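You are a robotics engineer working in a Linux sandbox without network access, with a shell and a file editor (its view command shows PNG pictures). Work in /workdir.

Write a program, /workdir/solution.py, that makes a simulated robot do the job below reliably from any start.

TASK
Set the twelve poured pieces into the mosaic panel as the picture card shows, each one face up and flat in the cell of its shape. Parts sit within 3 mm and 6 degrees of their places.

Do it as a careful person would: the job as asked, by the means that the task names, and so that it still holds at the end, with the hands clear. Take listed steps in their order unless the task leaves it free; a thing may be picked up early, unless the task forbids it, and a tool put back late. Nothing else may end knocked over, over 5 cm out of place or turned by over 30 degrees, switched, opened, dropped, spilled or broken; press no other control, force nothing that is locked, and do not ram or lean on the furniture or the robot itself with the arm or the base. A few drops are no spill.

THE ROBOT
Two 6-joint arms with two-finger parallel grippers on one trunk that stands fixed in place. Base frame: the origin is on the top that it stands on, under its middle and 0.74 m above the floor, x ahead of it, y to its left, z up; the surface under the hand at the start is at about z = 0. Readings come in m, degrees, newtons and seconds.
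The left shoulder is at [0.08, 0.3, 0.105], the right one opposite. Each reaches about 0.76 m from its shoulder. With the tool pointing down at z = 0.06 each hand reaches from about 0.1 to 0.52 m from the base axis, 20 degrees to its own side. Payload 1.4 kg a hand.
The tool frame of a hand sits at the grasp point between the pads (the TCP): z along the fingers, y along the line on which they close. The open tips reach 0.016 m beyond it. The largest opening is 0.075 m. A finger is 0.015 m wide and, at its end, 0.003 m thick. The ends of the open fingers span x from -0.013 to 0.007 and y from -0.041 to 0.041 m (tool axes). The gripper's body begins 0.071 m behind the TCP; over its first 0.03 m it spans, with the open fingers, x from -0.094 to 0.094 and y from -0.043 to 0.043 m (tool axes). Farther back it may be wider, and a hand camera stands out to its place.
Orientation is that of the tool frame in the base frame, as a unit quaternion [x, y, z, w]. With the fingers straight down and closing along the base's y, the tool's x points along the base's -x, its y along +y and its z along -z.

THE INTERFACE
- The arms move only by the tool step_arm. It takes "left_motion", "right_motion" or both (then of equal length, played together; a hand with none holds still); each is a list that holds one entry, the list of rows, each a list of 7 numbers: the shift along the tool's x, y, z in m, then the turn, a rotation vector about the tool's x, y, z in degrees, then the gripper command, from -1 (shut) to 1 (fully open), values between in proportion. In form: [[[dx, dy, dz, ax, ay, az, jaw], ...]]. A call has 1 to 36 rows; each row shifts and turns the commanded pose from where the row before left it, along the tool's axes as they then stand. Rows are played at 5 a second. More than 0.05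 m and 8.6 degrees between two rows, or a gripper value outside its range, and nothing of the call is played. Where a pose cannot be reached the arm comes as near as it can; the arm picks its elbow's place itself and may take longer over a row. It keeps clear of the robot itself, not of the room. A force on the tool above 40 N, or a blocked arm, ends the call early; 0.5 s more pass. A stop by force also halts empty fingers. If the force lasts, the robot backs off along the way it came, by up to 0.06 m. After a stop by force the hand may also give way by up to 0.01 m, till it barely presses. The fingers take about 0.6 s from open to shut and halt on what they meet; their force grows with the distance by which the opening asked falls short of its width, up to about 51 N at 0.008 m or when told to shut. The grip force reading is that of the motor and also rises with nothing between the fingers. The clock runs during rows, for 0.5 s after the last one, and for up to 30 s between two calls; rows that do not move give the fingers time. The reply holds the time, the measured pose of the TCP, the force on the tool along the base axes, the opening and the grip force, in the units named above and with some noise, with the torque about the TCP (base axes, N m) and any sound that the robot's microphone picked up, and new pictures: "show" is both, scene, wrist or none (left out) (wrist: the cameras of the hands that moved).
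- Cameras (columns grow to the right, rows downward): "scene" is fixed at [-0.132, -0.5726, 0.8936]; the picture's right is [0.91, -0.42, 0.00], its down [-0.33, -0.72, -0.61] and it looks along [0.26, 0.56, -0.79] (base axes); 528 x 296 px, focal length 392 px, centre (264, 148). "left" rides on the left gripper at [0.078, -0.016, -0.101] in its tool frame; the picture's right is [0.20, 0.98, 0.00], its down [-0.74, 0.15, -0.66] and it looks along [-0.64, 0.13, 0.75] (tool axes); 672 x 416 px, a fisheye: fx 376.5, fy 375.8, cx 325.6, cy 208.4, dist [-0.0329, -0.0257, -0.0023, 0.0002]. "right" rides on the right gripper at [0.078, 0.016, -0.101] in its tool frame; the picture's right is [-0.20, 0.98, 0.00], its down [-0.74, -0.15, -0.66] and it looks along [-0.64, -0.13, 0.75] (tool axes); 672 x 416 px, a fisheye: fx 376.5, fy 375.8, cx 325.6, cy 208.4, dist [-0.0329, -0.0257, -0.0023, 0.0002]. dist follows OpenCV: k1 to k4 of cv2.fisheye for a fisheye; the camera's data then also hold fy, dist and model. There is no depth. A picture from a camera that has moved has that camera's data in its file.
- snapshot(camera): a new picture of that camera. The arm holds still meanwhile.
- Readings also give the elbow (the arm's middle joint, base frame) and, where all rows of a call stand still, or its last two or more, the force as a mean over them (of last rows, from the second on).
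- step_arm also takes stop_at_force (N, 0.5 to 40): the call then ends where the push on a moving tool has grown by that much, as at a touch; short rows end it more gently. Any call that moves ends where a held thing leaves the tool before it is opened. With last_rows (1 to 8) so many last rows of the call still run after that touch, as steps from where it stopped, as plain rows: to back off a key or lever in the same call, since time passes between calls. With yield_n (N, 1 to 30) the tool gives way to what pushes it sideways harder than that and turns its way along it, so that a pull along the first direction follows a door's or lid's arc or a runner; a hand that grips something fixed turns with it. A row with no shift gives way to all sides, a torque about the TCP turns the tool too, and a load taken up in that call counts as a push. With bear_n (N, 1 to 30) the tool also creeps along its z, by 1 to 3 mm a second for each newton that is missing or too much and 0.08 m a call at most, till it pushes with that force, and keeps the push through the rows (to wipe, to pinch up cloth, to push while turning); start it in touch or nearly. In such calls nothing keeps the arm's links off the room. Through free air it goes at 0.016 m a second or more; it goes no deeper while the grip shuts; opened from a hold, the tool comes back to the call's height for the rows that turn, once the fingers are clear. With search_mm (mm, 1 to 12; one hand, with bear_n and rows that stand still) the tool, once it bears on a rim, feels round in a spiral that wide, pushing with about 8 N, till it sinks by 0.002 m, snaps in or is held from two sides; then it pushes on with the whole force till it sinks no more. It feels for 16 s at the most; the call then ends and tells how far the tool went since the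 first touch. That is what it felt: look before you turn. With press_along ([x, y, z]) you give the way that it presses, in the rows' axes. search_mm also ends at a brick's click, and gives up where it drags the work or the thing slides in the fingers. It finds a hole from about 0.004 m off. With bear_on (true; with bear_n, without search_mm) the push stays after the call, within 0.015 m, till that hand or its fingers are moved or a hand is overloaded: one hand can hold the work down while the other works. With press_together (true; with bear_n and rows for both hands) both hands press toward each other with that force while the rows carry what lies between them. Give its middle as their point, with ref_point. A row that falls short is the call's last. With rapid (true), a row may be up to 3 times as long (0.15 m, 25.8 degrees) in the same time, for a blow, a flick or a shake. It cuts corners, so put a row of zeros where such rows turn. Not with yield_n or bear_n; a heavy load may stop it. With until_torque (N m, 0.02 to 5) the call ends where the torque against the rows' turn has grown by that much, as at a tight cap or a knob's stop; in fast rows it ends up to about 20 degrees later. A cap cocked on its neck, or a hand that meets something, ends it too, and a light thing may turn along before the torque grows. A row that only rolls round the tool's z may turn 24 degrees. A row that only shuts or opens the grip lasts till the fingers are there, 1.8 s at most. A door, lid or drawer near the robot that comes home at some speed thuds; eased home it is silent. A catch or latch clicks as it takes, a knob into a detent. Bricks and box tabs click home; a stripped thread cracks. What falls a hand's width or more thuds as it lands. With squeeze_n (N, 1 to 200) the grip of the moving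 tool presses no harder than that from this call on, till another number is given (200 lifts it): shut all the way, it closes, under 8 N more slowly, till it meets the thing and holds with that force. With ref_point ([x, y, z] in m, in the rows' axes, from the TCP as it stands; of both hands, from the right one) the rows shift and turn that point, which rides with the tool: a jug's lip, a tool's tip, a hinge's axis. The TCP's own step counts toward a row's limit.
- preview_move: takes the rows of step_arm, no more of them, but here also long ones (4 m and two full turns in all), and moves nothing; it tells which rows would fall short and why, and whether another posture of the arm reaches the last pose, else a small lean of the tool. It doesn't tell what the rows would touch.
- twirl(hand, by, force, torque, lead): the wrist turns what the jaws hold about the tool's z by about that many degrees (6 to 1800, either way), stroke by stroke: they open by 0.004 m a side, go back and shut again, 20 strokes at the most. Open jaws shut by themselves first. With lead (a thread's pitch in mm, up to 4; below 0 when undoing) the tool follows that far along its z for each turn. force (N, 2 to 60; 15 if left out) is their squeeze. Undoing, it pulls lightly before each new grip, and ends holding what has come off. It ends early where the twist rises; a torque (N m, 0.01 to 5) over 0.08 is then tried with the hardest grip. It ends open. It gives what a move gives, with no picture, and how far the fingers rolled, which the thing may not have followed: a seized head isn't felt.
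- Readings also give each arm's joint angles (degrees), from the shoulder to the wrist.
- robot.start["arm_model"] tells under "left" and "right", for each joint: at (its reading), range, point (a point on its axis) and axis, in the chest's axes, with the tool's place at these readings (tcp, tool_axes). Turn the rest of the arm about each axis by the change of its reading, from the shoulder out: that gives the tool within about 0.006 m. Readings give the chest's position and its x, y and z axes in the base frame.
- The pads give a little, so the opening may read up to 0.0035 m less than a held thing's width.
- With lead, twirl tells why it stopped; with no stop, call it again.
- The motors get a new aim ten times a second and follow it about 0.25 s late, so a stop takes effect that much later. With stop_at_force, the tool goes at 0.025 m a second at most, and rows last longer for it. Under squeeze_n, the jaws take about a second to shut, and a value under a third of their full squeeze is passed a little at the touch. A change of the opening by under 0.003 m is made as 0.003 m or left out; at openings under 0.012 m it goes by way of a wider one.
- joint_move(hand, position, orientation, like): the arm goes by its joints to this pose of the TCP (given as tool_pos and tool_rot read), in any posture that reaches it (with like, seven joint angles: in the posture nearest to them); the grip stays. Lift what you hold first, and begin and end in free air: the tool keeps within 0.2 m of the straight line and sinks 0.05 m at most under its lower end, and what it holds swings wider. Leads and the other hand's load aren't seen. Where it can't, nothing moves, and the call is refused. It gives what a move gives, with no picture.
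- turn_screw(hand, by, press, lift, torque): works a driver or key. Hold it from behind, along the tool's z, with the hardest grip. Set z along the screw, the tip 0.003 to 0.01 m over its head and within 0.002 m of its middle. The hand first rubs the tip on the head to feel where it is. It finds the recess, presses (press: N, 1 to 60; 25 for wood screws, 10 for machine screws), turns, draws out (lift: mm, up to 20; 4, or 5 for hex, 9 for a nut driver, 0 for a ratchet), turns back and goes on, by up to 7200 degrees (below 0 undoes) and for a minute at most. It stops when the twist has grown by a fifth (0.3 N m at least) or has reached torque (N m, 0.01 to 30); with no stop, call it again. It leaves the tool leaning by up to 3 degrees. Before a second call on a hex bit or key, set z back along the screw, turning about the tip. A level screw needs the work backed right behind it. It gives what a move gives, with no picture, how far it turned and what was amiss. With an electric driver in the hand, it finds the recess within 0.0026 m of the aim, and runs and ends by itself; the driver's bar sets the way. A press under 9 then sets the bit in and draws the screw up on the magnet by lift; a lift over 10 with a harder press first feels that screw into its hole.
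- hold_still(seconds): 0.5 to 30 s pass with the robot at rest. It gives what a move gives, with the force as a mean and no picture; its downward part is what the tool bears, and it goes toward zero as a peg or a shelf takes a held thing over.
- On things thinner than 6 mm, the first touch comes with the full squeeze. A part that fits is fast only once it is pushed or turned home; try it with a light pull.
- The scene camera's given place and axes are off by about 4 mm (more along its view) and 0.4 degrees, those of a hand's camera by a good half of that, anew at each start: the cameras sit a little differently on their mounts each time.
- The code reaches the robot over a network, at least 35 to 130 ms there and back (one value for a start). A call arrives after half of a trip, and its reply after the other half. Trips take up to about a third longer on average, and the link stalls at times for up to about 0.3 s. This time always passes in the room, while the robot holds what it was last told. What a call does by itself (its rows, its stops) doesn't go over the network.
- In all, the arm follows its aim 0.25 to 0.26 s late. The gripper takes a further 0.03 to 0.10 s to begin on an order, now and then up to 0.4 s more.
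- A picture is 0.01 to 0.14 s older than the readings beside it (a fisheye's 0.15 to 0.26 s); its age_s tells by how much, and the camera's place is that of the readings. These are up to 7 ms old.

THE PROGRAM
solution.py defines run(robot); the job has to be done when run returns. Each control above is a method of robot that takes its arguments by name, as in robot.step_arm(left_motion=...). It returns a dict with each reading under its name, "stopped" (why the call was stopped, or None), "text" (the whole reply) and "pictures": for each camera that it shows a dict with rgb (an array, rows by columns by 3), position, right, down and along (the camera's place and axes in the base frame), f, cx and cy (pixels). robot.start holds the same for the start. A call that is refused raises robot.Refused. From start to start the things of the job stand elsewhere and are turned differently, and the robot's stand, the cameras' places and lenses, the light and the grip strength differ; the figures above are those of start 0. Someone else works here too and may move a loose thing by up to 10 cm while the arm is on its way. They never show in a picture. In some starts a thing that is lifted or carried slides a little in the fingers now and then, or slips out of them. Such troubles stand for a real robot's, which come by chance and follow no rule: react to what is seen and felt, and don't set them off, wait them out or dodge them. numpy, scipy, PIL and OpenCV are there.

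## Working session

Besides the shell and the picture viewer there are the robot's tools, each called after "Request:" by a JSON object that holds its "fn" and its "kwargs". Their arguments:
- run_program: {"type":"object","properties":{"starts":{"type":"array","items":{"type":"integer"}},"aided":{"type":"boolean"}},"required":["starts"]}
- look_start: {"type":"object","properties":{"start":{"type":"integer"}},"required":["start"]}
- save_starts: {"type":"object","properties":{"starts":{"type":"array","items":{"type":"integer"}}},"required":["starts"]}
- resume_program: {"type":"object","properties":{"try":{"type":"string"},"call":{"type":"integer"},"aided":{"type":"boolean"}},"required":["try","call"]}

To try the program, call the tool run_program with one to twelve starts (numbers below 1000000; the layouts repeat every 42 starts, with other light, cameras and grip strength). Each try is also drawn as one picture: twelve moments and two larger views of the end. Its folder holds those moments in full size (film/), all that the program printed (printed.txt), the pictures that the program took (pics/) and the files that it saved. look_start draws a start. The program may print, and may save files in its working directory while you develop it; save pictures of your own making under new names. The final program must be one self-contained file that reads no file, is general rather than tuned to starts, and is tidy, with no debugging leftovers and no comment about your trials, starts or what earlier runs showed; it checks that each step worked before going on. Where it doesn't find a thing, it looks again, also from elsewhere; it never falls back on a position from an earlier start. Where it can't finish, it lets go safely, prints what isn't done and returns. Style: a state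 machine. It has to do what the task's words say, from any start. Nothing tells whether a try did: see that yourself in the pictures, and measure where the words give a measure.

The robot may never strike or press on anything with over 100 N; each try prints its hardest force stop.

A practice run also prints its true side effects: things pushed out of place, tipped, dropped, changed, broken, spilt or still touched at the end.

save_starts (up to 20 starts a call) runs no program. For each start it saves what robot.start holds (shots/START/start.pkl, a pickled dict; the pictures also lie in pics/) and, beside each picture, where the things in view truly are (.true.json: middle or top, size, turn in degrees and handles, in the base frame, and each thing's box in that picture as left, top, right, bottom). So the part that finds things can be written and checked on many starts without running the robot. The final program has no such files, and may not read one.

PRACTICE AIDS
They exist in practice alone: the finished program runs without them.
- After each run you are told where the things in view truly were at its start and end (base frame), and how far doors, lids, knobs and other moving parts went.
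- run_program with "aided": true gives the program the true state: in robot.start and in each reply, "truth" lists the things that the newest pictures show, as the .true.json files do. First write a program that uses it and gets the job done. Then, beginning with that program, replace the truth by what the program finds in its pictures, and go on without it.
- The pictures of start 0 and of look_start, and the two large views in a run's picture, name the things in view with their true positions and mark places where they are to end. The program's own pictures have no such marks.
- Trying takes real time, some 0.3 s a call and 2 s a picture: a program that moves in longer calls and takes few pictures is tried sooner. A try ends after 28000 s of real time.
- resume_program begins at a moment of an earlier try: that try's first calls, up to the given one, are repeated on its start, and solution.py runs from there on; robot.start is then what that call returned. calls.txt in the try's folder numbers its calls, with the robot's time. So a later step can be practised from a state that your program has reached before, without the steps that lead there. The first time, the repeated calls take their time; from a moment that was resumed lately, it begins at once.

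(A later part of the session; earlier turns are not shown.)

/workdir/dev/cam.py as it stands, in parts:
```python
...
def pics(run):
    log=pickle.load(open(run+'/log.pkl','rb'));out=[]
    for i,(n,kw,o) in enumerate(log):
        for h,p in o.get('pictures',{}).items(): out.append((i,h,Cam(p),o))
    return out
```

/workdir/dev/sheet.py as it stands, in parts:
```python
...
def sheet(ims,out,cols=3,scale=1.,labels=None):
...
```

View /tmp/a.png

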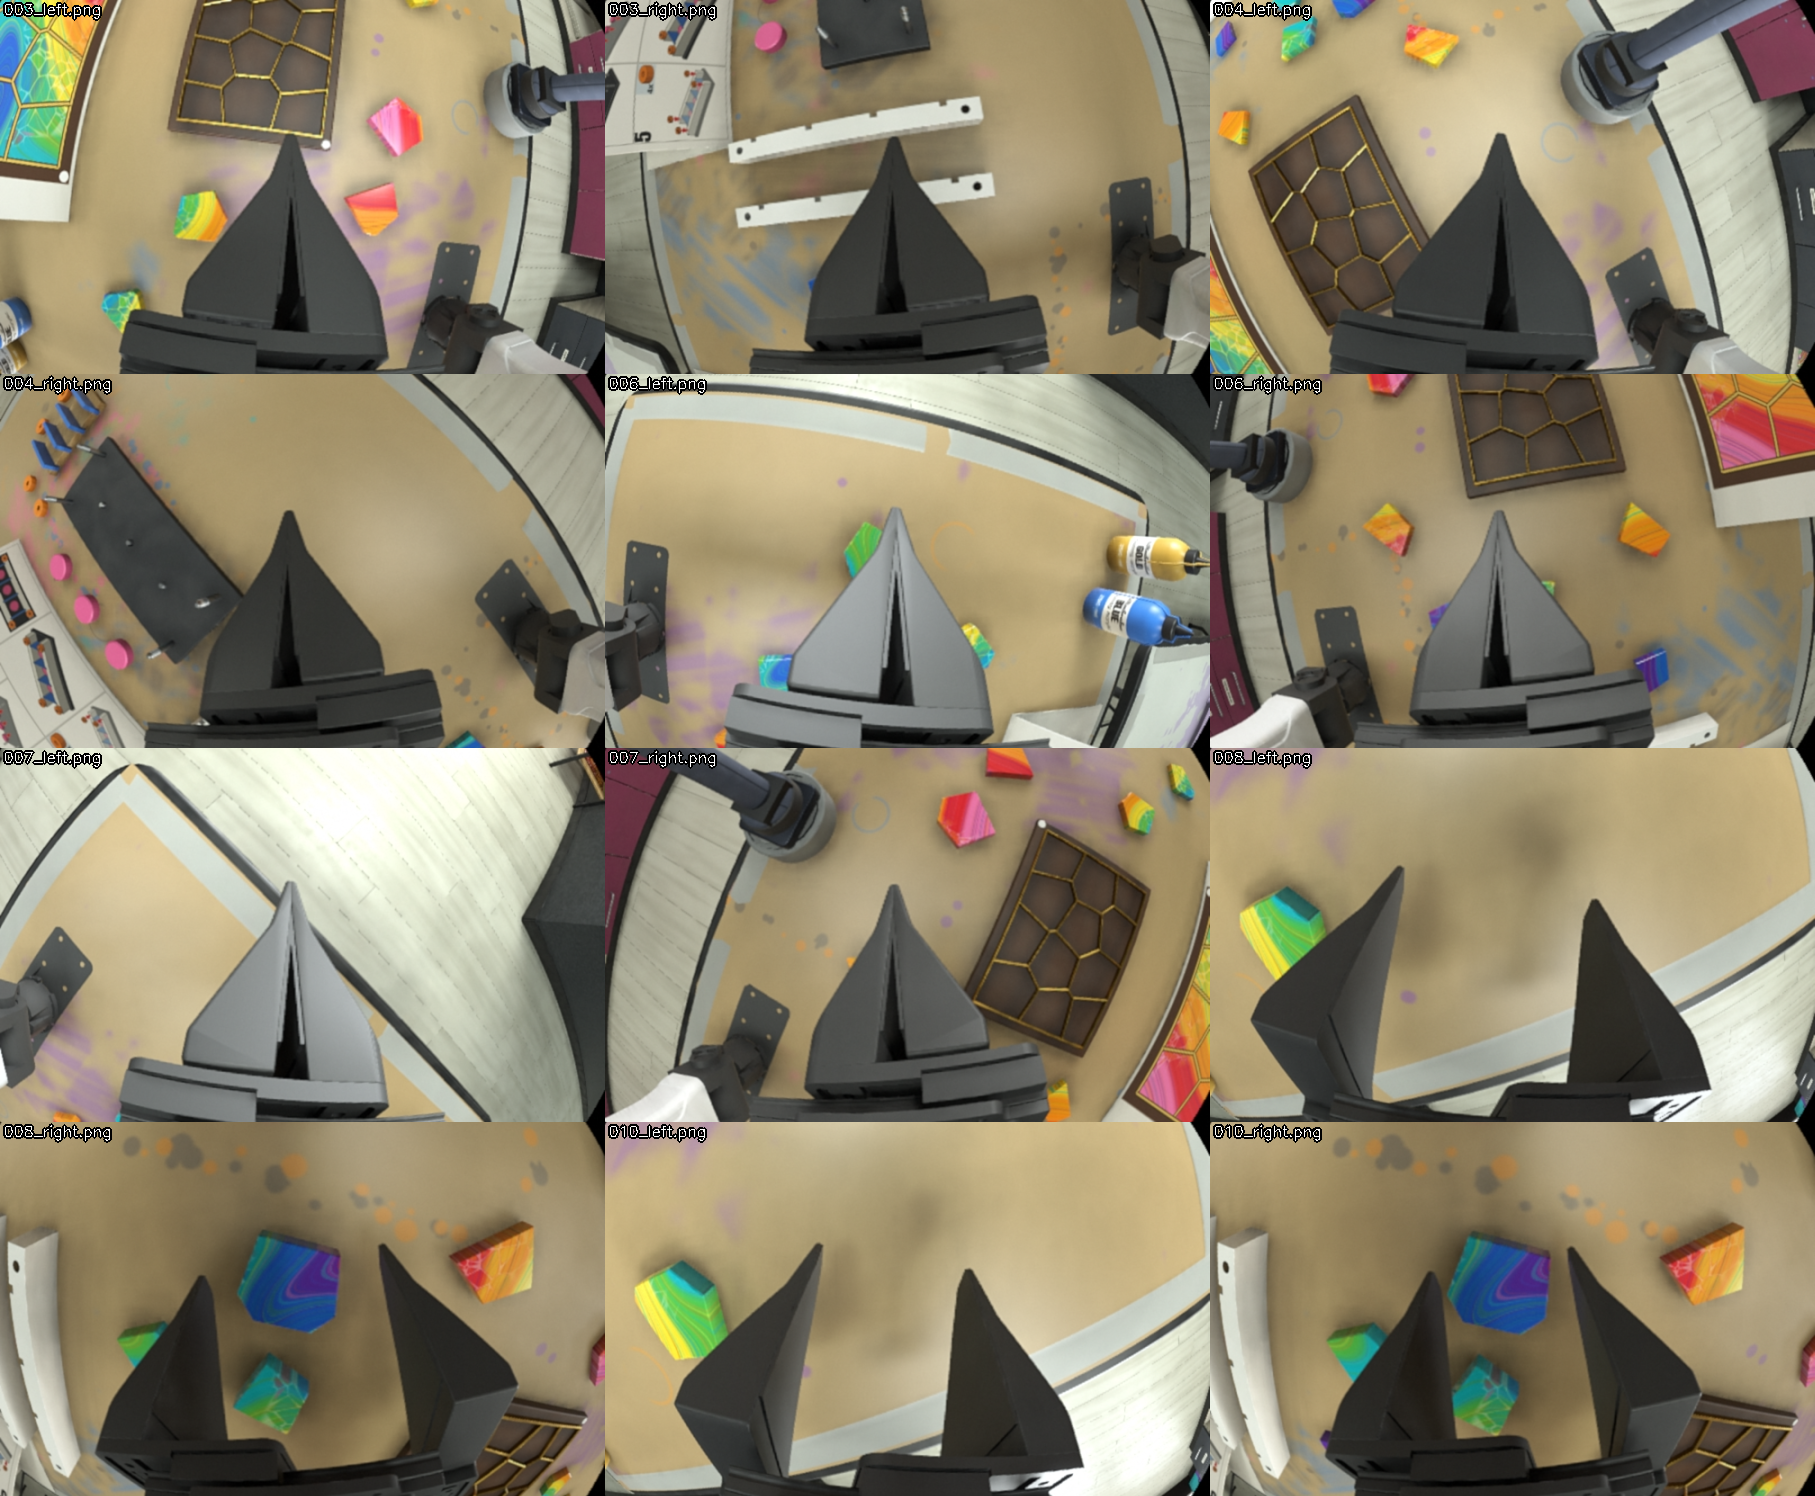

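```bash
cd /workdir; ls; ls dev; ls runs; cat dev/kin.py; cat dev/rec.py dev/common.py dev/cam.py
```

```text
dev
pics
runs
shots
solution.py
start0
cam.py
common.py
e1.py
e2.py
e3.py
fit2.py
fitpanel.py
k0.py
kin.py
layouts.py
panel.pkl
panel2.pkl
rec.py
sheet.py
t.py
004_start0
005_start37
006_start2
007_start2
008_start21
008_start6
import numpy as np
from scipy.spatial.transform import Rotation

def rot(v): return Rotation.from_rotvec(v).as_matrix()
def rotvec(R): return Rotation.from_matrix(R).as_rotvec()
def rz(a):
    c, s = np.cos(a), np.sin(a); return np.array([[c, -s, 0], [s, c, 0], [0, 0, 1.]])
def ry(a):
    c, s = np.cos(a), np.sin(a); return np.array([[c, 0, s], [0, 1., 0], [-s, 0, c]])
def rx(a):
    c, s = np.cos(a), np.sin(a); return np.array([[1., 0, 0], [0, c, -s], [0, s, c]])
def pose(R=np.eye(3), p=(0, 0, 0)):
    T = np.eye(4); T[:3, :3] = R; T[:3, 3] = p; return T
def inv(T): return pose(T[:3, :3].T, -T[:3, :3].T @ T[:3, 3])
DOWN = np.diag([-1., 1., -1.])
def tool_pose(p, yaw, lean=0.):
    """yaw 0: camera on the -x side. lean>0: fingers point forward (away from the camera side)."""
    return pose(rz(yaw) @ ry(-lean) @ DOWN, p)
LO = np.radians([-148, -88, 2, -88, 2, -118]); HI = np.radians([173, 118, 175, 88, 178, 118])
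L1 = 0.264; L2 = np.hypot(.245, .06); A2 = np.arctan2(.06, .245); L3 = .074; TIP = np.array([.044, 0, .1663])
def side(h): return 1. if h == 'left' else -1.
def fk(h, q):
    s = side(h)
    R = rz(-s * q[0]); p = np.array([.06, .3 * s, .105]) + R @ [.02, 0, 0]
    R = R @ ry(q[1]); p = p + R @ [0, 0, L1]
    R = R @ ry(q[2] - np.pi / 2); p = p + R @ [.245, 0, .06]
    R = R @ ry(q[3] - np.pi / 2); p = p + R @ [0, 0, -L3]
    R = R @ rx(s * (q[4] - np.pi / 2)) @ rz(s * q[5]) @ DOWN
    return pose(R, p + R @ TIP)
def ik(h, T):
    s = side(h); R = T[:3, :3]
    w = T[:3, 3] - R @ TIP - [.06, .3 * s, .105]
    az = np.arctan2(w[1], w[0]); M = rz(-az) @ R @ DOWN
    z = M[:, 2]
    pitch = np.arctan2(z[0], z[2]); roll = -np.arcsin(np.clip(z[1], -1, 1))
    N = (ry(pitch) @ rx(roll)).T @ M
    spin = np.arctan2(N[1, 0], N[0, 0])
    u = np.hypot(w[0], w[1]) - .02 + L3 * np.sin(pitch); v = w[2] + L3 * np.cos(pitch)
    d = np.hypot(u, v); c = (d * d - L1 * L1 - L2 * L2) / (2 * L1 * L2)
    if abs(c) > 1: return None
    bend = np.arccos(c)
    q2 = np.arctan2(u, v) - np.arctan2(L2 * np.sin(bend), L1 + L2 * c)
    q3 = bend + A2
    return np.array([-s * az, q2, q3, pitch + np.pi - q2 - q3, np.pi / 2 + s * roll, s * spin])
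def margin(q): return -1 if q is None else min((q - LO).min(), (HI - q).min())
import pickle, time
class Rec:
    def __init__(s, robot):
        s.r = robot; s.log = [('start', {}, robot.start)]; s.start = robot.start; s.Refused = robot.Refused
    def __getattr__(s, name):
        f = getattr(s.r, name)
        def g(**kw):
            t = time.time(); o = f(**kw); o['_dt'] = time.time() - t; s.log.append((name, kw, o)); return o
        return g
    def save(s): pickle.dump(s.log, open('log.pkl', 'wb'))
def read(o, h): return pose(Rotation.from_quat(o[h + '_tool_rot']).as_matrix(), o[h + '_tool_pos'])
def rows_to(A, B, jaw, step=.03, turn=7., still=1):
    rv = rotvec(A[:3, :3].T @ B[:3, :3]); d = B[:3, 3] - A[:3, 3]
    n = int(max(1, np.ceil(np.linalg.norm(d) / step), np.ceil(np.degrees(np.linalg.norm(rv)) / turn)))
    rows = []
    for i in range(n):
        R = A[:3, :3] @ rot(rv * i / n)
        rows.append([*map(float, R.T @ d / n), *map(float, np.degrees(rv / n)), jaw])
    return rows + [[0, 0, 0, 0, 0, 0, jaw]] * still
def rel(A, B, jaw):
    D = inv(A) @ B
    return [*map(float, D[:3, 3]), *map(float, np.degrees(rotvec(D[:3, :3]))), float(jaw)]
def joint_rows(h, A, B, jaw):
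    qa, qb = ik(h, A), ik(h, B)
    for n in range(1, 34):
        Ts = [A] + [fk(h, qa + (qb - qa) * k / n) for k in range(1, n)] + [B]
        rows = [rel(a, b, jaw) for a, b in zip(Ts, Ts[1:])]
        if all(np.linalg.norm(r[:3]) < .07 and np.linalg.norm(r[3:6]) < 17 for r in rows): break
    return rows
import numpy as np, cv2, pickle, json
from kin import *
class Cam:
    def __init__(s,p):
        s.f=np.array([p['f'],p.get('fy',p['f'])]);s.c=np.array([p['cx'],p['cy']]);s.k=p.get('dist') if p.get('model')=='fisheye' else None
        R=np.array([p['right'],p['down'],p['along']]).T;u,_,v=np.linalg.svd(R)
        s.T=pose(u@v,p['position']);s.rgb=p.get('rgb')
    def proj(s,X):
        if s.k is None: return X[...,:2]/X[...,2:]*s.f+s.c
        r=np.hypot(X[...,0],X[...,1])+1e-12;t=np.arctan2(r,X[...,2]);t2=t*t;k=s.k
        td=t*(1+t2*(k[0]+t2*(k[1]+t2*(k[2]+t2*k[3]))));td=np.where(t>1.25,td+5,td)
        return X[...,:2]*(td/r)[...,None]*s.f+s.c
    def rays(s,uv):
        m=(np.asarray(uv,float)-s.c)/s.f
        if s.k is None:
            d=np.concatenate([m,np.ones(m.shape[:-1]+(1,))],-1);return d/np.linalg.norm(d,axis=-1,keepdims=True)
        td=np.hypot(m[...,0],m[...,1])+1e-12;t=td.copy();k=s.k
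        for _ in range(12):
            t2=t*t;t=np.minimum(td/(1+t2*(k[0]+t2*(k[1]+t2*(k[2]+t2*k[3])))),1.4)
        return np.concatenate([m*(np.sin(t)/td)[...,None],np.cos(t)[...,None]],-1)
def apply(T,X): return X@T[:3,:3].T+T[:3,3]
def topview(c,T_co,z,xr,yr,res):
    xs=np.arange(xr[0],xr[1],res);ys=np.arange(yr[1],yr[0],-res)
    X=np.stack([*np.meshgrid(xs,ys),np.full((len(ys),len(xs)),z)],-1)
    uv=c.proj(apply(T_co,X)).astype(np.float32)
    return cv2.remap(c.rgb,uv[...,0],uv[...,1],cv2.INTER_CUBIC)
def pics(run):
    log=pickle.load(open(run+'/log.pkl','rb'));out=[]
    for i,(n,kw,o) in enumerate(log):
        for h,p in o.get('pictures',{}).items(): out.append((i,h,Cam(p),o))
    return out
```

```bash
cd /workdir; cat dev/e3.py; cat dev/fitpanel.py; cat dev/layouts.py; cat dev/sheet.py
```

```text
def run(robot):
    r = Rec(robot); np.set_printoptions(precision=2, suppress=True, linewidth=150)
    truth = r.start['truth']
    cmd = {}
    def jm(h, T):
        cmd[h] = T
        return r.joint_move(hand=h, position=T[:3, 3].tolist(), orientation=Rotation.from_matrix(T[:3, :3]).as_quat().tolist(), like=np.insert(np.degrees(ik(h, T)), 2, 0).tolist())
    def go(goals, jaw, tag, show='wrist'):
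        rows = {h: sum([joint_rows(h, a, b, jaw) for a, b in zip([cmd[h]] + T, T)], []) for h, T in goals.items()}
        n = max(len(v) for v in rows.values()) + 2
        o = r.step_arm(**{h + '_motion': [v + [[0] * 6 + [jaw]] * (n - len(v))] for h, v in rows.items()}, rapid=True, show=show); o['tag'] = tag
        for h, T in goals.items():
            cmd[h] = T[-1]; print(tag, h, o['time_s'], o['stopped'], 1000 * (read(o, h)[:3, 3] - T[-1][:3, 3]))
        return o
    try:
        Q = lambda h, *q: fk(h, np.radians(q))
        for h in ('left', 'right'): jm(h, Q(h, 0, -10, 105, 85, 90, 0))
        inner = lambda h, a: Q(h, a, -5, 100, 85, 50, 90)
        outer = lambda h, a: Q(h, a, -5, 100, 85, 130, -90)
        for h in ('left', 'right'):
            for f in (inner, outer): print(h, f(h, 0)[:3, 3], f(h, 0)[:3, :3] @ [-.64, .13 * side(h), .75], (f(h, 0) @ [.078, -.016 * side(h), -.101, 1]))
        go({'left': [inner('left', 0)], 'right': [outer('right', 0)]}, -1, 'survey')
        go({'left': [inner('left', 35)], 'right': [outer('right', -35)]}, -1, 'survey')
        go({'left': [outer('left', 0)], 'right': [inner('right', 0)]}, -1, 'survey')
        go({'left': [outer('left', -35)], 'right': [inner('right', 35)]}, -1, 'survey')
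        for jaw in (1, .5, 0, -.5, -1):
            go({h: [tool_pose([.2, .45 * side(h), .05], .9 * side(h), -.3)] if h == 'left' else [tool_pose([.2, -.24, .07], .5, -.3)] for h in cmd}, jaw, 'jaw')
        home = {h: Q(h, -20, -10, 105, 85, 90, 0) for h in cmd}
        for h in cmd:
            go({k: [home[k]] for k in cmd}, 1, 'home', 'none')
            for t in truth:
                c = np.array(t['centre']); d = c[:2] - [.06, .3 * side(h)]
                if 'piece' not in t['name'] or c[1] * side(h) < 0 or c[0] > .46 or np.hypot(*d) < .16 or np.hypot(*c[:2]) < .15: continue
                for turn, z in ((-.9, .05), (.9, .045)):
                    T = tool_pose([c[0], c[1], z], np.arctan2(d[1], d[0]) + turn, 0)
                    if margin(ik(h, T)) < .05: continue
                    up = lambda T: pose(p=[0, 0, .1 - T[2, 3]]) @ T
                    far = np.linalg.norm(cmd[h][:2, 3] - c[:2]) > .02
                    if far and (ik(h, up(T)) is None or ik(h, up(cmd[h])) is None): continue
                    go({h: [up(cmd[h]), up(T), T] if far else [T]}, 1, 'piece')
            go({h: [pose(p=[0, 0, .04]) @ cmd[h], home[h]]}, 1, 'home', 'none')
    finally:
        r.save()
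from cam import *
from sheet import sheet
from scipy.optimize import least_squares
from scipy.ndimage import map_coordinates, gaussian_filter1d
np.set_printoptions(precision=2,suppress=True,linewidth=160)
N=dict(B0=(58,342),B1=(166,343),B2=(246,347),B3=(381,356),B4=(482,358),R2=(486,243),R1=(491,116),A4=(497,40),A3=(366,36),A2=(274,29),A1=(160,22),A0=(68,18),L1=(66,126),L2=(62,231),
a=(148,111),b=(181,139),c=(181,218),d=(147,246),e=(259,115),f=(298,159),g=(378,157),h=(390,134),i=(400,230),j=(364,275),k=(276,260),l=(270,245))
names=list(N)
CELLS=['B0 B1 d L2','B1 B2 k l c d','B2 B3 j k','B3 B4 R2 i j','L2 d c b a L1','c l f e b','l k j i g f','i R2 R1 h g','L1 a A1 A0','a b e A2 A1','e f g h A3 A2','h R1 A4 A3']
CELLS=[[names.index(n) for n in c.split()] for c in CELLS]
EDG=sorted({tuple(sorted((c[i],c[i-1]))) for c in CELLS for i in range(len(c))})
hx,hy=.102,.077
H=cv2.getPerspectiveTransform(np.float32([N['B0'],N['B4'],N['A4'],N['A0']]),np.float32([[-hx,-hy],[hx,-hy],[hx,hy],[-hx,hy]]))
V0=cv2.perspectiveTransform(np.float32([list(N.values())]),H)[0].astype(float)
def verts(v):
    V=v[2:].reshape(-1,2).copy()
    for i,n in enumerate(names):
        if n[0]=='B': V[i,1]=-v[1]
        if n[0]=='A': V[i,1]=v[1]
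        if n[0]=='L' or n in('A0','B0'): V[i,0]=-v[0]
        if n[0]=='R' or n in('A4','B4'): V[i,0]=v[0]
    return V
def gold(rgb):
    L=np.log(cv2.GaussianBlur(rgb.astype(np.float32),(0,0),.6)+8);return np.clip((L[...,0]+L[...,1])/2-L[...,2],0,.95),L.mean(-1)
def samples():
    E=[];t=[]
    for k,(a,b) in enumerate(EDG):
        l=np.linalg.norm(V0[a]-V0[b]);n=int((l-.010)/.002)
        for s in (np.linspace(.005,l-.005,n) if n>1 else [l/2]): E.append((a,b));t.append(s/l)
    return np.array(E),np.array(t)
SE,St=samples()
def ribgeom(c,T,V,sec):
    A,B=V[SE[:,0]],V[SE[:,1]];P=A+(B-A)*St[:,None];d=(B-A)/np.linalg.norm(B-A,axis=1)[:,None];n=np.c_[-d[:,1],d[:,0]]
    z0,w,z1,w2,z2=sec
    prof=np.array([[-w,z0],[-w,z1],[-w2,z2],[w2,z2],[w,z1],[w,z0]])
    X=np.concatenate([P[:,None]+n[:,None]*prof[None,:,:1],np.broadcast_to(prof[None,:,1:],(len(P),6,1))],-1)
    uv=c.proj(apply(T,X));u2=c.proj(apply(T,X[:,2]+np.c_[d,0*St]*.001))
    tg=u2-uv[:,2];tg/=np.linalg.norm(tg,axis=1)[:,None]
    return uv,np.c_[-tg[:,1],tg[:,0]]
def basegeom(c,T,z0):
    C=np.array([[-1,-1],[1,-1],[1,1],[-1,1.]])*[.112,.087];P=[];D=[]
    for i in range(4):
        for s in np.linspace(.04,.96,40): P.append(C[i-1]+(C[i]-C[i-1])*s);D.append((C[i]-C[i-1])/np.linalg.norm(C[i]-C[i-1]))
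    P=np.array(P);D=np.array(D);n=np.c_[D[:,1],-D[:,0]];eye=inv(T)[:3,3]
    front=((eye[:2]-P)*n).sum(1)>0
    X=np.c_[P,np.where(front,0,z0)];uv=c.proj(apply(T,X));u2=c.proj(apply(T,X+np.c_[D,0*D[:,0]]*.001));u3=c.proj(apply(T,X+np.c_[n,0*D[:,0]]*.001))
    tg=u2-uv;tg/=np.linalg.norm(tg,axis=1)[:,None];nn=np.c_[-tg[:,1],tg[:,0]];nn*=np.sign(((u3-uv)*nn).sum(1))[:,None]
    return uv,nn
def prof(img,p,n,s):
    q=p[:,None]+n[:,None]*s[None,:,None]
    return map_coordinates(img,[q[...,1],q[...,0]],order=1,cval=np.nan)
def meas(c,G,L,T,V,sec,rng):
    uv,n=ribgeom(c,T,V,sec);o=(uv*n[:,None]).sum(-1);lo,hi=o.min(1),o.max(1)
    mid=uv.mean(1);mid+=n*((lo+hi)/2-(mid*n).sum(1))[:,None];w=(hi-lo)/2
    s=np.arange(-40,40.01,.25);D=gaussian_filter1d(np.nan_to_num(prof(G,mid,n,s),nan=0),2,order=1,axis=1)*4
    inside=(mid[:,0]>12)&(mid[:,0]<660)&(mid[:,1]>12)&(mid[:,1]<404)
    sh=np.arange(-rng,rng+.01,.25)
    f=lambda x:map_coordinates(D,[np.broadcast_to(np.arange(len(D))[:,None],x.shape),(x+40)*4],order=1)
    sc=np.minimum(f(sh[None]-w[:,None]),-f(sh[None]+w[:,None]));k=sc.argmax(1);best=sh[k]
    e=np.arange(-1.5,1.51,.1)
    a=f(best[:,None]-w[:,None]+e);b=-f(best[:,None]+w[:,None]+e)
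    ok=inside&(a.max(1)>.1)&(b.max(1)>.1)
    m=(mid*n).sum(1)
    rib=(ok,n,m+best-w+e[a.argmax(1)],m+best+w+e[b.argmax(1)])
    uv,n=basegeom(c,T,sec[0]);s=np.arange(-rng-2,rng+2.01,.25);D=gaussian_filter1d(prof(np.exp(L),uv,n,s),2,order=1,axis=1)*4
    ok=np.isfinite(D).all(1);D=np.nan_to_num(D);ok&=D.max(1)>12
    return rib,(ok,n,(uv*n).sum(1)+s[D.argmax(1)])
def resid(c,T,V,sec,M,bias=(0,0)):
    (ok,n,a,b),(ok2,n2,e)=M
    uv,_=ribgeom(c,T,V,sec);o=(uv*n[:,None]).sum(-1)
    uv2,_=basegeom(c,T,sec[0])
    return np.r_[(o.min(1)-bias[0]-a)[ok],(o.max(1)+bias[0]-b)[ok],((uv2*n2).sum(1)+bias[1]-e)[ok2]]
def upd(T,x): return T@pose(rot(x[:3]),x[3:])
if __name__=='__main__':
    P=[p for p in pics('../runs/004_start0') if p[1]=='left'][1:12]
    Tp=pose(rz(np.radians(-175)),[.289,.038,0]);C=[p[2] for p in P];GL=[gold(c.rgb) for c in C]
    v=np.r_[hx,hy,V0.ravel()];sec=np.array([.005,.0012,.009,.0005,.011])
    Ts=[]
    for c,(G,L) in zip(C,GL):
        T=inv(c.T)@Tp@pose(rz(np.radians(-2.5)),[0,.012,0]);V=verts(v)
        Gb=cv2.GaussianBlur((G>.7).astype(np.float32),(0,0),3);best=(-1,)
        for dx in np.arange(-.012,.0121,.002):
            for dy in np.arange(-.012,.0121,.002):
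                for dz in (-.008,-.004,0,.004):
                    T2=T@pose(p=[dx,dy,dz]);A,B=V[SE[:,0]],V[SE[:,1]];uv=c.proj(apply(T2,np.c_[A+(B-A)*St[:,None],St*0+.009]))
                    s=map_coordinates(Gb,uv.T[::-1],order=1).sum()
                    if s>best[0]: best=(s,T2)
        T=best[1]
        for rng in (12,10,8,6,4):
            M=meas(c,G,L,T,V,sec,rng);T=upd(T,least_squares(lambda x:resid(c,upd(T,x),V,sec,M),np.zeros(6),loss='cauchy',f_scale=rng/4,x_scale=[.01]*3+[.001]*3).x)
        Ts.append(T)
    bias=np.zeros(2)
    for rng in (6,4,3,2,2):
        Ms=[meas(c,G,L,T,verts(v),sec,rng) for c,(G,L),T in zip(C,GL,Ts)]
        nv=len(v)
        def F(x):
            V=verts(v+x[:nv]*.001);s=sec+x[nv:nv+5]*.001;b=x[nv+5:nv+7];xs=x[nv+7:].reshape(-1,6)*([.01]*3+[.001]*3)
            return np.concatenate([resid(c,upd(T,y),V,s,M,b) for c,T,y,M in zip(C,Ts,xs,Ms)]+[x[:nv+7]*.05])
        r=least_squares(F,np.zeros(nv+7+6*len(C)),loss='cauchy',f_scale=rng/5,max_nfev=12);x=r.x
        v=v+x[:nv]*.001;sec=sec+x[nv:nv+5]*.001;bias=x[nv+5:nv+7];Ts=[upd(T,y*([.01]*3+[.001]*3)) for T,y in zip(Ts,x[nv+7:].reshape(-1,6))]
        print(rng,len(r.fun),np.median(abs(r.fun)),v[:2]*1000,sec*1000,bias)
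    V=verts(v);print(dict(zip(names,(V*1000).round(2).tolist())))
    pickle.dump((V,sec,Ts),open('panel.pkl','wb'))
    ims=[]
    for p,c,T in zip(P,C,Ts):
        W=Tp@inv(T);print(p[0],'cam err mm',1000*(W[:3,3]-c.T[:3,3]),'deg',np.degrees(rotvec(W[:3,:3]@c.T[:3,:3].T)))
        im=cv2.resize(c.rgb[...,::-1],None,fx=2,fy=2);uv,n=ribgeom(c,T,V,sec)
        for q in np.r_[uv[:,[0,5]].reshape(-1,2),basegeom(c,T,sec[0])[0]]: cv2.circle(im,tuple((q*2+.5).round().astype(int).tolist()),1,(0,255,0),-1)
        for q in uv[:,2:4].mean(1): cv2.circle(im,tuple((q*2+.5).round().astype(int).tolist()),1,(0,0,255),-1)
        ims.append(im)
    sheet([ims[5],ims[7]],'/tmp/a.png',1)
import json,pickle,cv2,numpy as np
SZ=[(46, 48), (56, 56), (60, 40), (53, 56), (51, 58), (52, 55), (59, 52), (49, 56), (38, 45), (54, 48), (57, 55), (57, 41)]
def things(i):
    out={}
    for c in ['scene','left','right']:
        for x in json.load(open(f'/workdir/shots/{i}/pics/000_{c}.true.json'))['things']:
            out[(x['name'],tuple(x['centre']))]=x
    return list(out.values())
if __name__=='__main__':
    tiles=[]
    S=300
    for i in range(42):
        im=np.full((260,400,3),255,np.uint8)
        def px(p): return (int(200-p[1]*S),int(235-p[0]*S))
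        s=pickle.load(open(f'/workdir/shots/{i}/start.pkl','rb'))
        for y in (.3,-.3):
            cv2.circle(im,px((.06,y)),int(.05*S),(0,0,0),1)
            cv2.circle(im,px((.06,y)),int(.5*S),(200,200,200),1)
        cv2.circle(im,px((0,0)),int(.04*S),(0,0,0),1)
        for h in ('left','right'): cv2.drawMarker(im,px(s[h+'_tool_pos']),(255,0,0),0,8)
        for x in things(i):
            a=np.radians(x['yaw']);R=np.array([[np.cos(a),-np.sin(a)],[np.sin(a),np.cos(a)]])
            q=np.array([[1,1],[1,-1],[-1,-1],[-1,1]])*np.array(x['size'][:2])/2@R.T+x['centre'][:2]
            col=(0,0,255) if 'piece' in x['name'] else (0,120,0) if 'panel' in x['name'] else (255,0,255) if 'card' in x['name'] else (100,100,100)
            cv2.polylines(im,[np.array([px(p) for p in q])],True,col,1)
            if 'piece' in x['name']:
                k=SZ.index(tuple(int(1000*v) for v in x['size'][:2]))
                p=px(x['centre']);cv2.putText(im,str(k),(p[0]-5,p[1]+4),0,.33,(0,0,0))
        cv2.putText(im,str(i),(3,15),0,.5,(0,0,0))
        cv2.rectangle(im,(0,0),(399,259),(0,0,0))
        tiles.append(im)
    tiles+= [tiles[0]*0]*6
    cv2.imwrite('/tmp/a.png',np.vstack([np.hstack(tiles[i:i+4]) for i in range(0,24,4)]))
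    cv2.imwrite('/tmp/b.png',np.vstack([np.hstack(tiles[i:i+4]) for i in range(24,44,4)]))
    names={}
    for i in range(42):
        for x in things(i): names.setdefault(x['name'],[]).append((i,x))
    for n,v in names.items(): print(n,len(v),v[0])
    for i,x in names['picture card']: print(i,x)
    P=np.array([x['centre'] for i,x in names['poured mosaic piece']]);print(P.min(0),P.max(0))
import sys,cv2,numpy as np,glob,os
def sheet(ims,out,cols=3,scale=1.,labels=None):
    ims=[cv2.resize(i,None,fx=scale,fy=scale,interpolation=cv2.INTER_AREA if scale<1 else cv2.INTER_CUBIC) if scale!=1 else i.copy() for i in ims]
    H=max(i.shape[0] for i in ims);W=max(i.shape[1] for i in ims)
    rows=(len(ims)+cols-1)//cols
    S=np.zeros((rows*H,cols*W,3),np.uint8)
    for k,i in enumerate(ims):
        if labels: cv2.putText(i,str(labels[k]),(3,14),0,.5,(0,0,0),3);cv2.putText(i,str(labels[k]),(3,14),0,.5,(255,255,255),1)
        S[k//cols*H:k//cols*H+i.shape[0],k%cols*W:k%cols*W+i.shape[1]]=i
    cv2.imwrite(out,S)
if __name__=='__main__':
    out,cols,sc=sys.argv[1],int(sys.argv[2]),float(sys.argv[3]);fs=sys.argv[4:]
    sheet([cv2.imread(f) for f in fs],out,cols,sc,[os.path.basename(f) for f in fs])
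```

```bash
cd /workdir/dev; cat > t.py <<'E'
from cam import *
from sheet import sheet
for r in ('008_start21','008_start6'):
    P=pics('../runs/'+r)
    print([(p[0],p[1],p[3].get('tag')) for p in P])
    ims=[p[2].rgb[...,::-1] for p in P if p[3].get('tag')=='piece']
    sheet(ims[:12],'/tmp/%s.png'%r,3,.9)
P=pics('../runs/008_start21')
sheet([p[2].rgb[...,::-1] for p in P if p[3].get('tag')=='jaw'],'/tmp/a.png',2,.8)
E
python t.py
```

```text
[(0, 'scene', None), (0, 'right', None), (0, 'left', None), (3, 'right', 'survey'), (3, 'left', 'survey'), (4, 'right', 'survey'), (4, 'left', 'survey'), (5, 'right', 'survey'), (5, 'left', 'survey'), (6, 'right', 'survey'), (6, 'left', 'survey'), (7, 'right', 'jaw'), (7, 'left', 'jaw'), (8, 'right', 'jaw'), (8, 'left', 'jaw'), (9, 'right', 'jaw'), (9, 'left', 'jaw'), (10, 'right', 'jaw'), (10, 'left', 'jaw'), (11, 'right', 'jaw'), (11, 'left', 'jaw'), (13, 'left', 'piece'), (14, 'left', 'piece'), (15, 'left', 'piece'), (16, 'left', 'piece'), (17, 'left', 'piece'), (18, 'left', 'piece'), (19, 'left', 'piece'), (20, 'left', 'piece'), (21, 'left', 'piece'), (22, 'left', 'piece'), (23, 'left', 'piece'), (24, 'left', 'piece'), (27, 'right', 'piece'), (28, 'right', 'piece'), (29, 'right', 'piece'), (30, 'right', 'piece'), (31, 'right', 'piece'), (32, 'right', 'piece'), (33, 'right', 'piece'), (34, 'right', 'piece'), (35, 'right', 'piece'), (36, 'right', 'piece'), (37, 'right', 'piece'), (38, 'right', 'piece')]
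[(0, 'scene', None), (0, 'right', None), (0, 'left', None), (3, 'right', 'survey'), (3, 'left', 'survey'), (4, 'right', 'survey'), (4, 'left', 'survey'), (5, 'right', 'survey'), (5, 'left', 'survey'), (6, 'right', 'survey'), (6, 'left', 'survey'), (7, 'right', 'jaw'), (7, 'left', 'jaw'), (8, 'right', 'jaw'), (8, 'left', 'jaw'), (9, 'right', 'jaw'), (9, 'left', 'jaw'), (10, 'right', 'jaw'), (10, 'left', 'jaw'), (11, 'right', 'jaw'), (11, 'left', 'jaw'), (13, 'left', 'piece'), (14, 'left', 'piece'), (15, 'left', 'piece'), (16, 'left', 'piece'), (17, 'left', 'piece'), (18, 'left', 'piece'), (19, 'left', 'piece'), (20, 'left', 'piece'), (21, 'left', 'piece'), (22, 'left', 'piece'), (23, 'left', 'piece'), (24, 'left', 'piece'), (27, 'right', 'piece'), (28, 'right', 'piece'), (29, 'right', 'piece'), (30, 'right', 'piece'), (31, 'right', 'piece'), (32, 'right', 'piece')]
```

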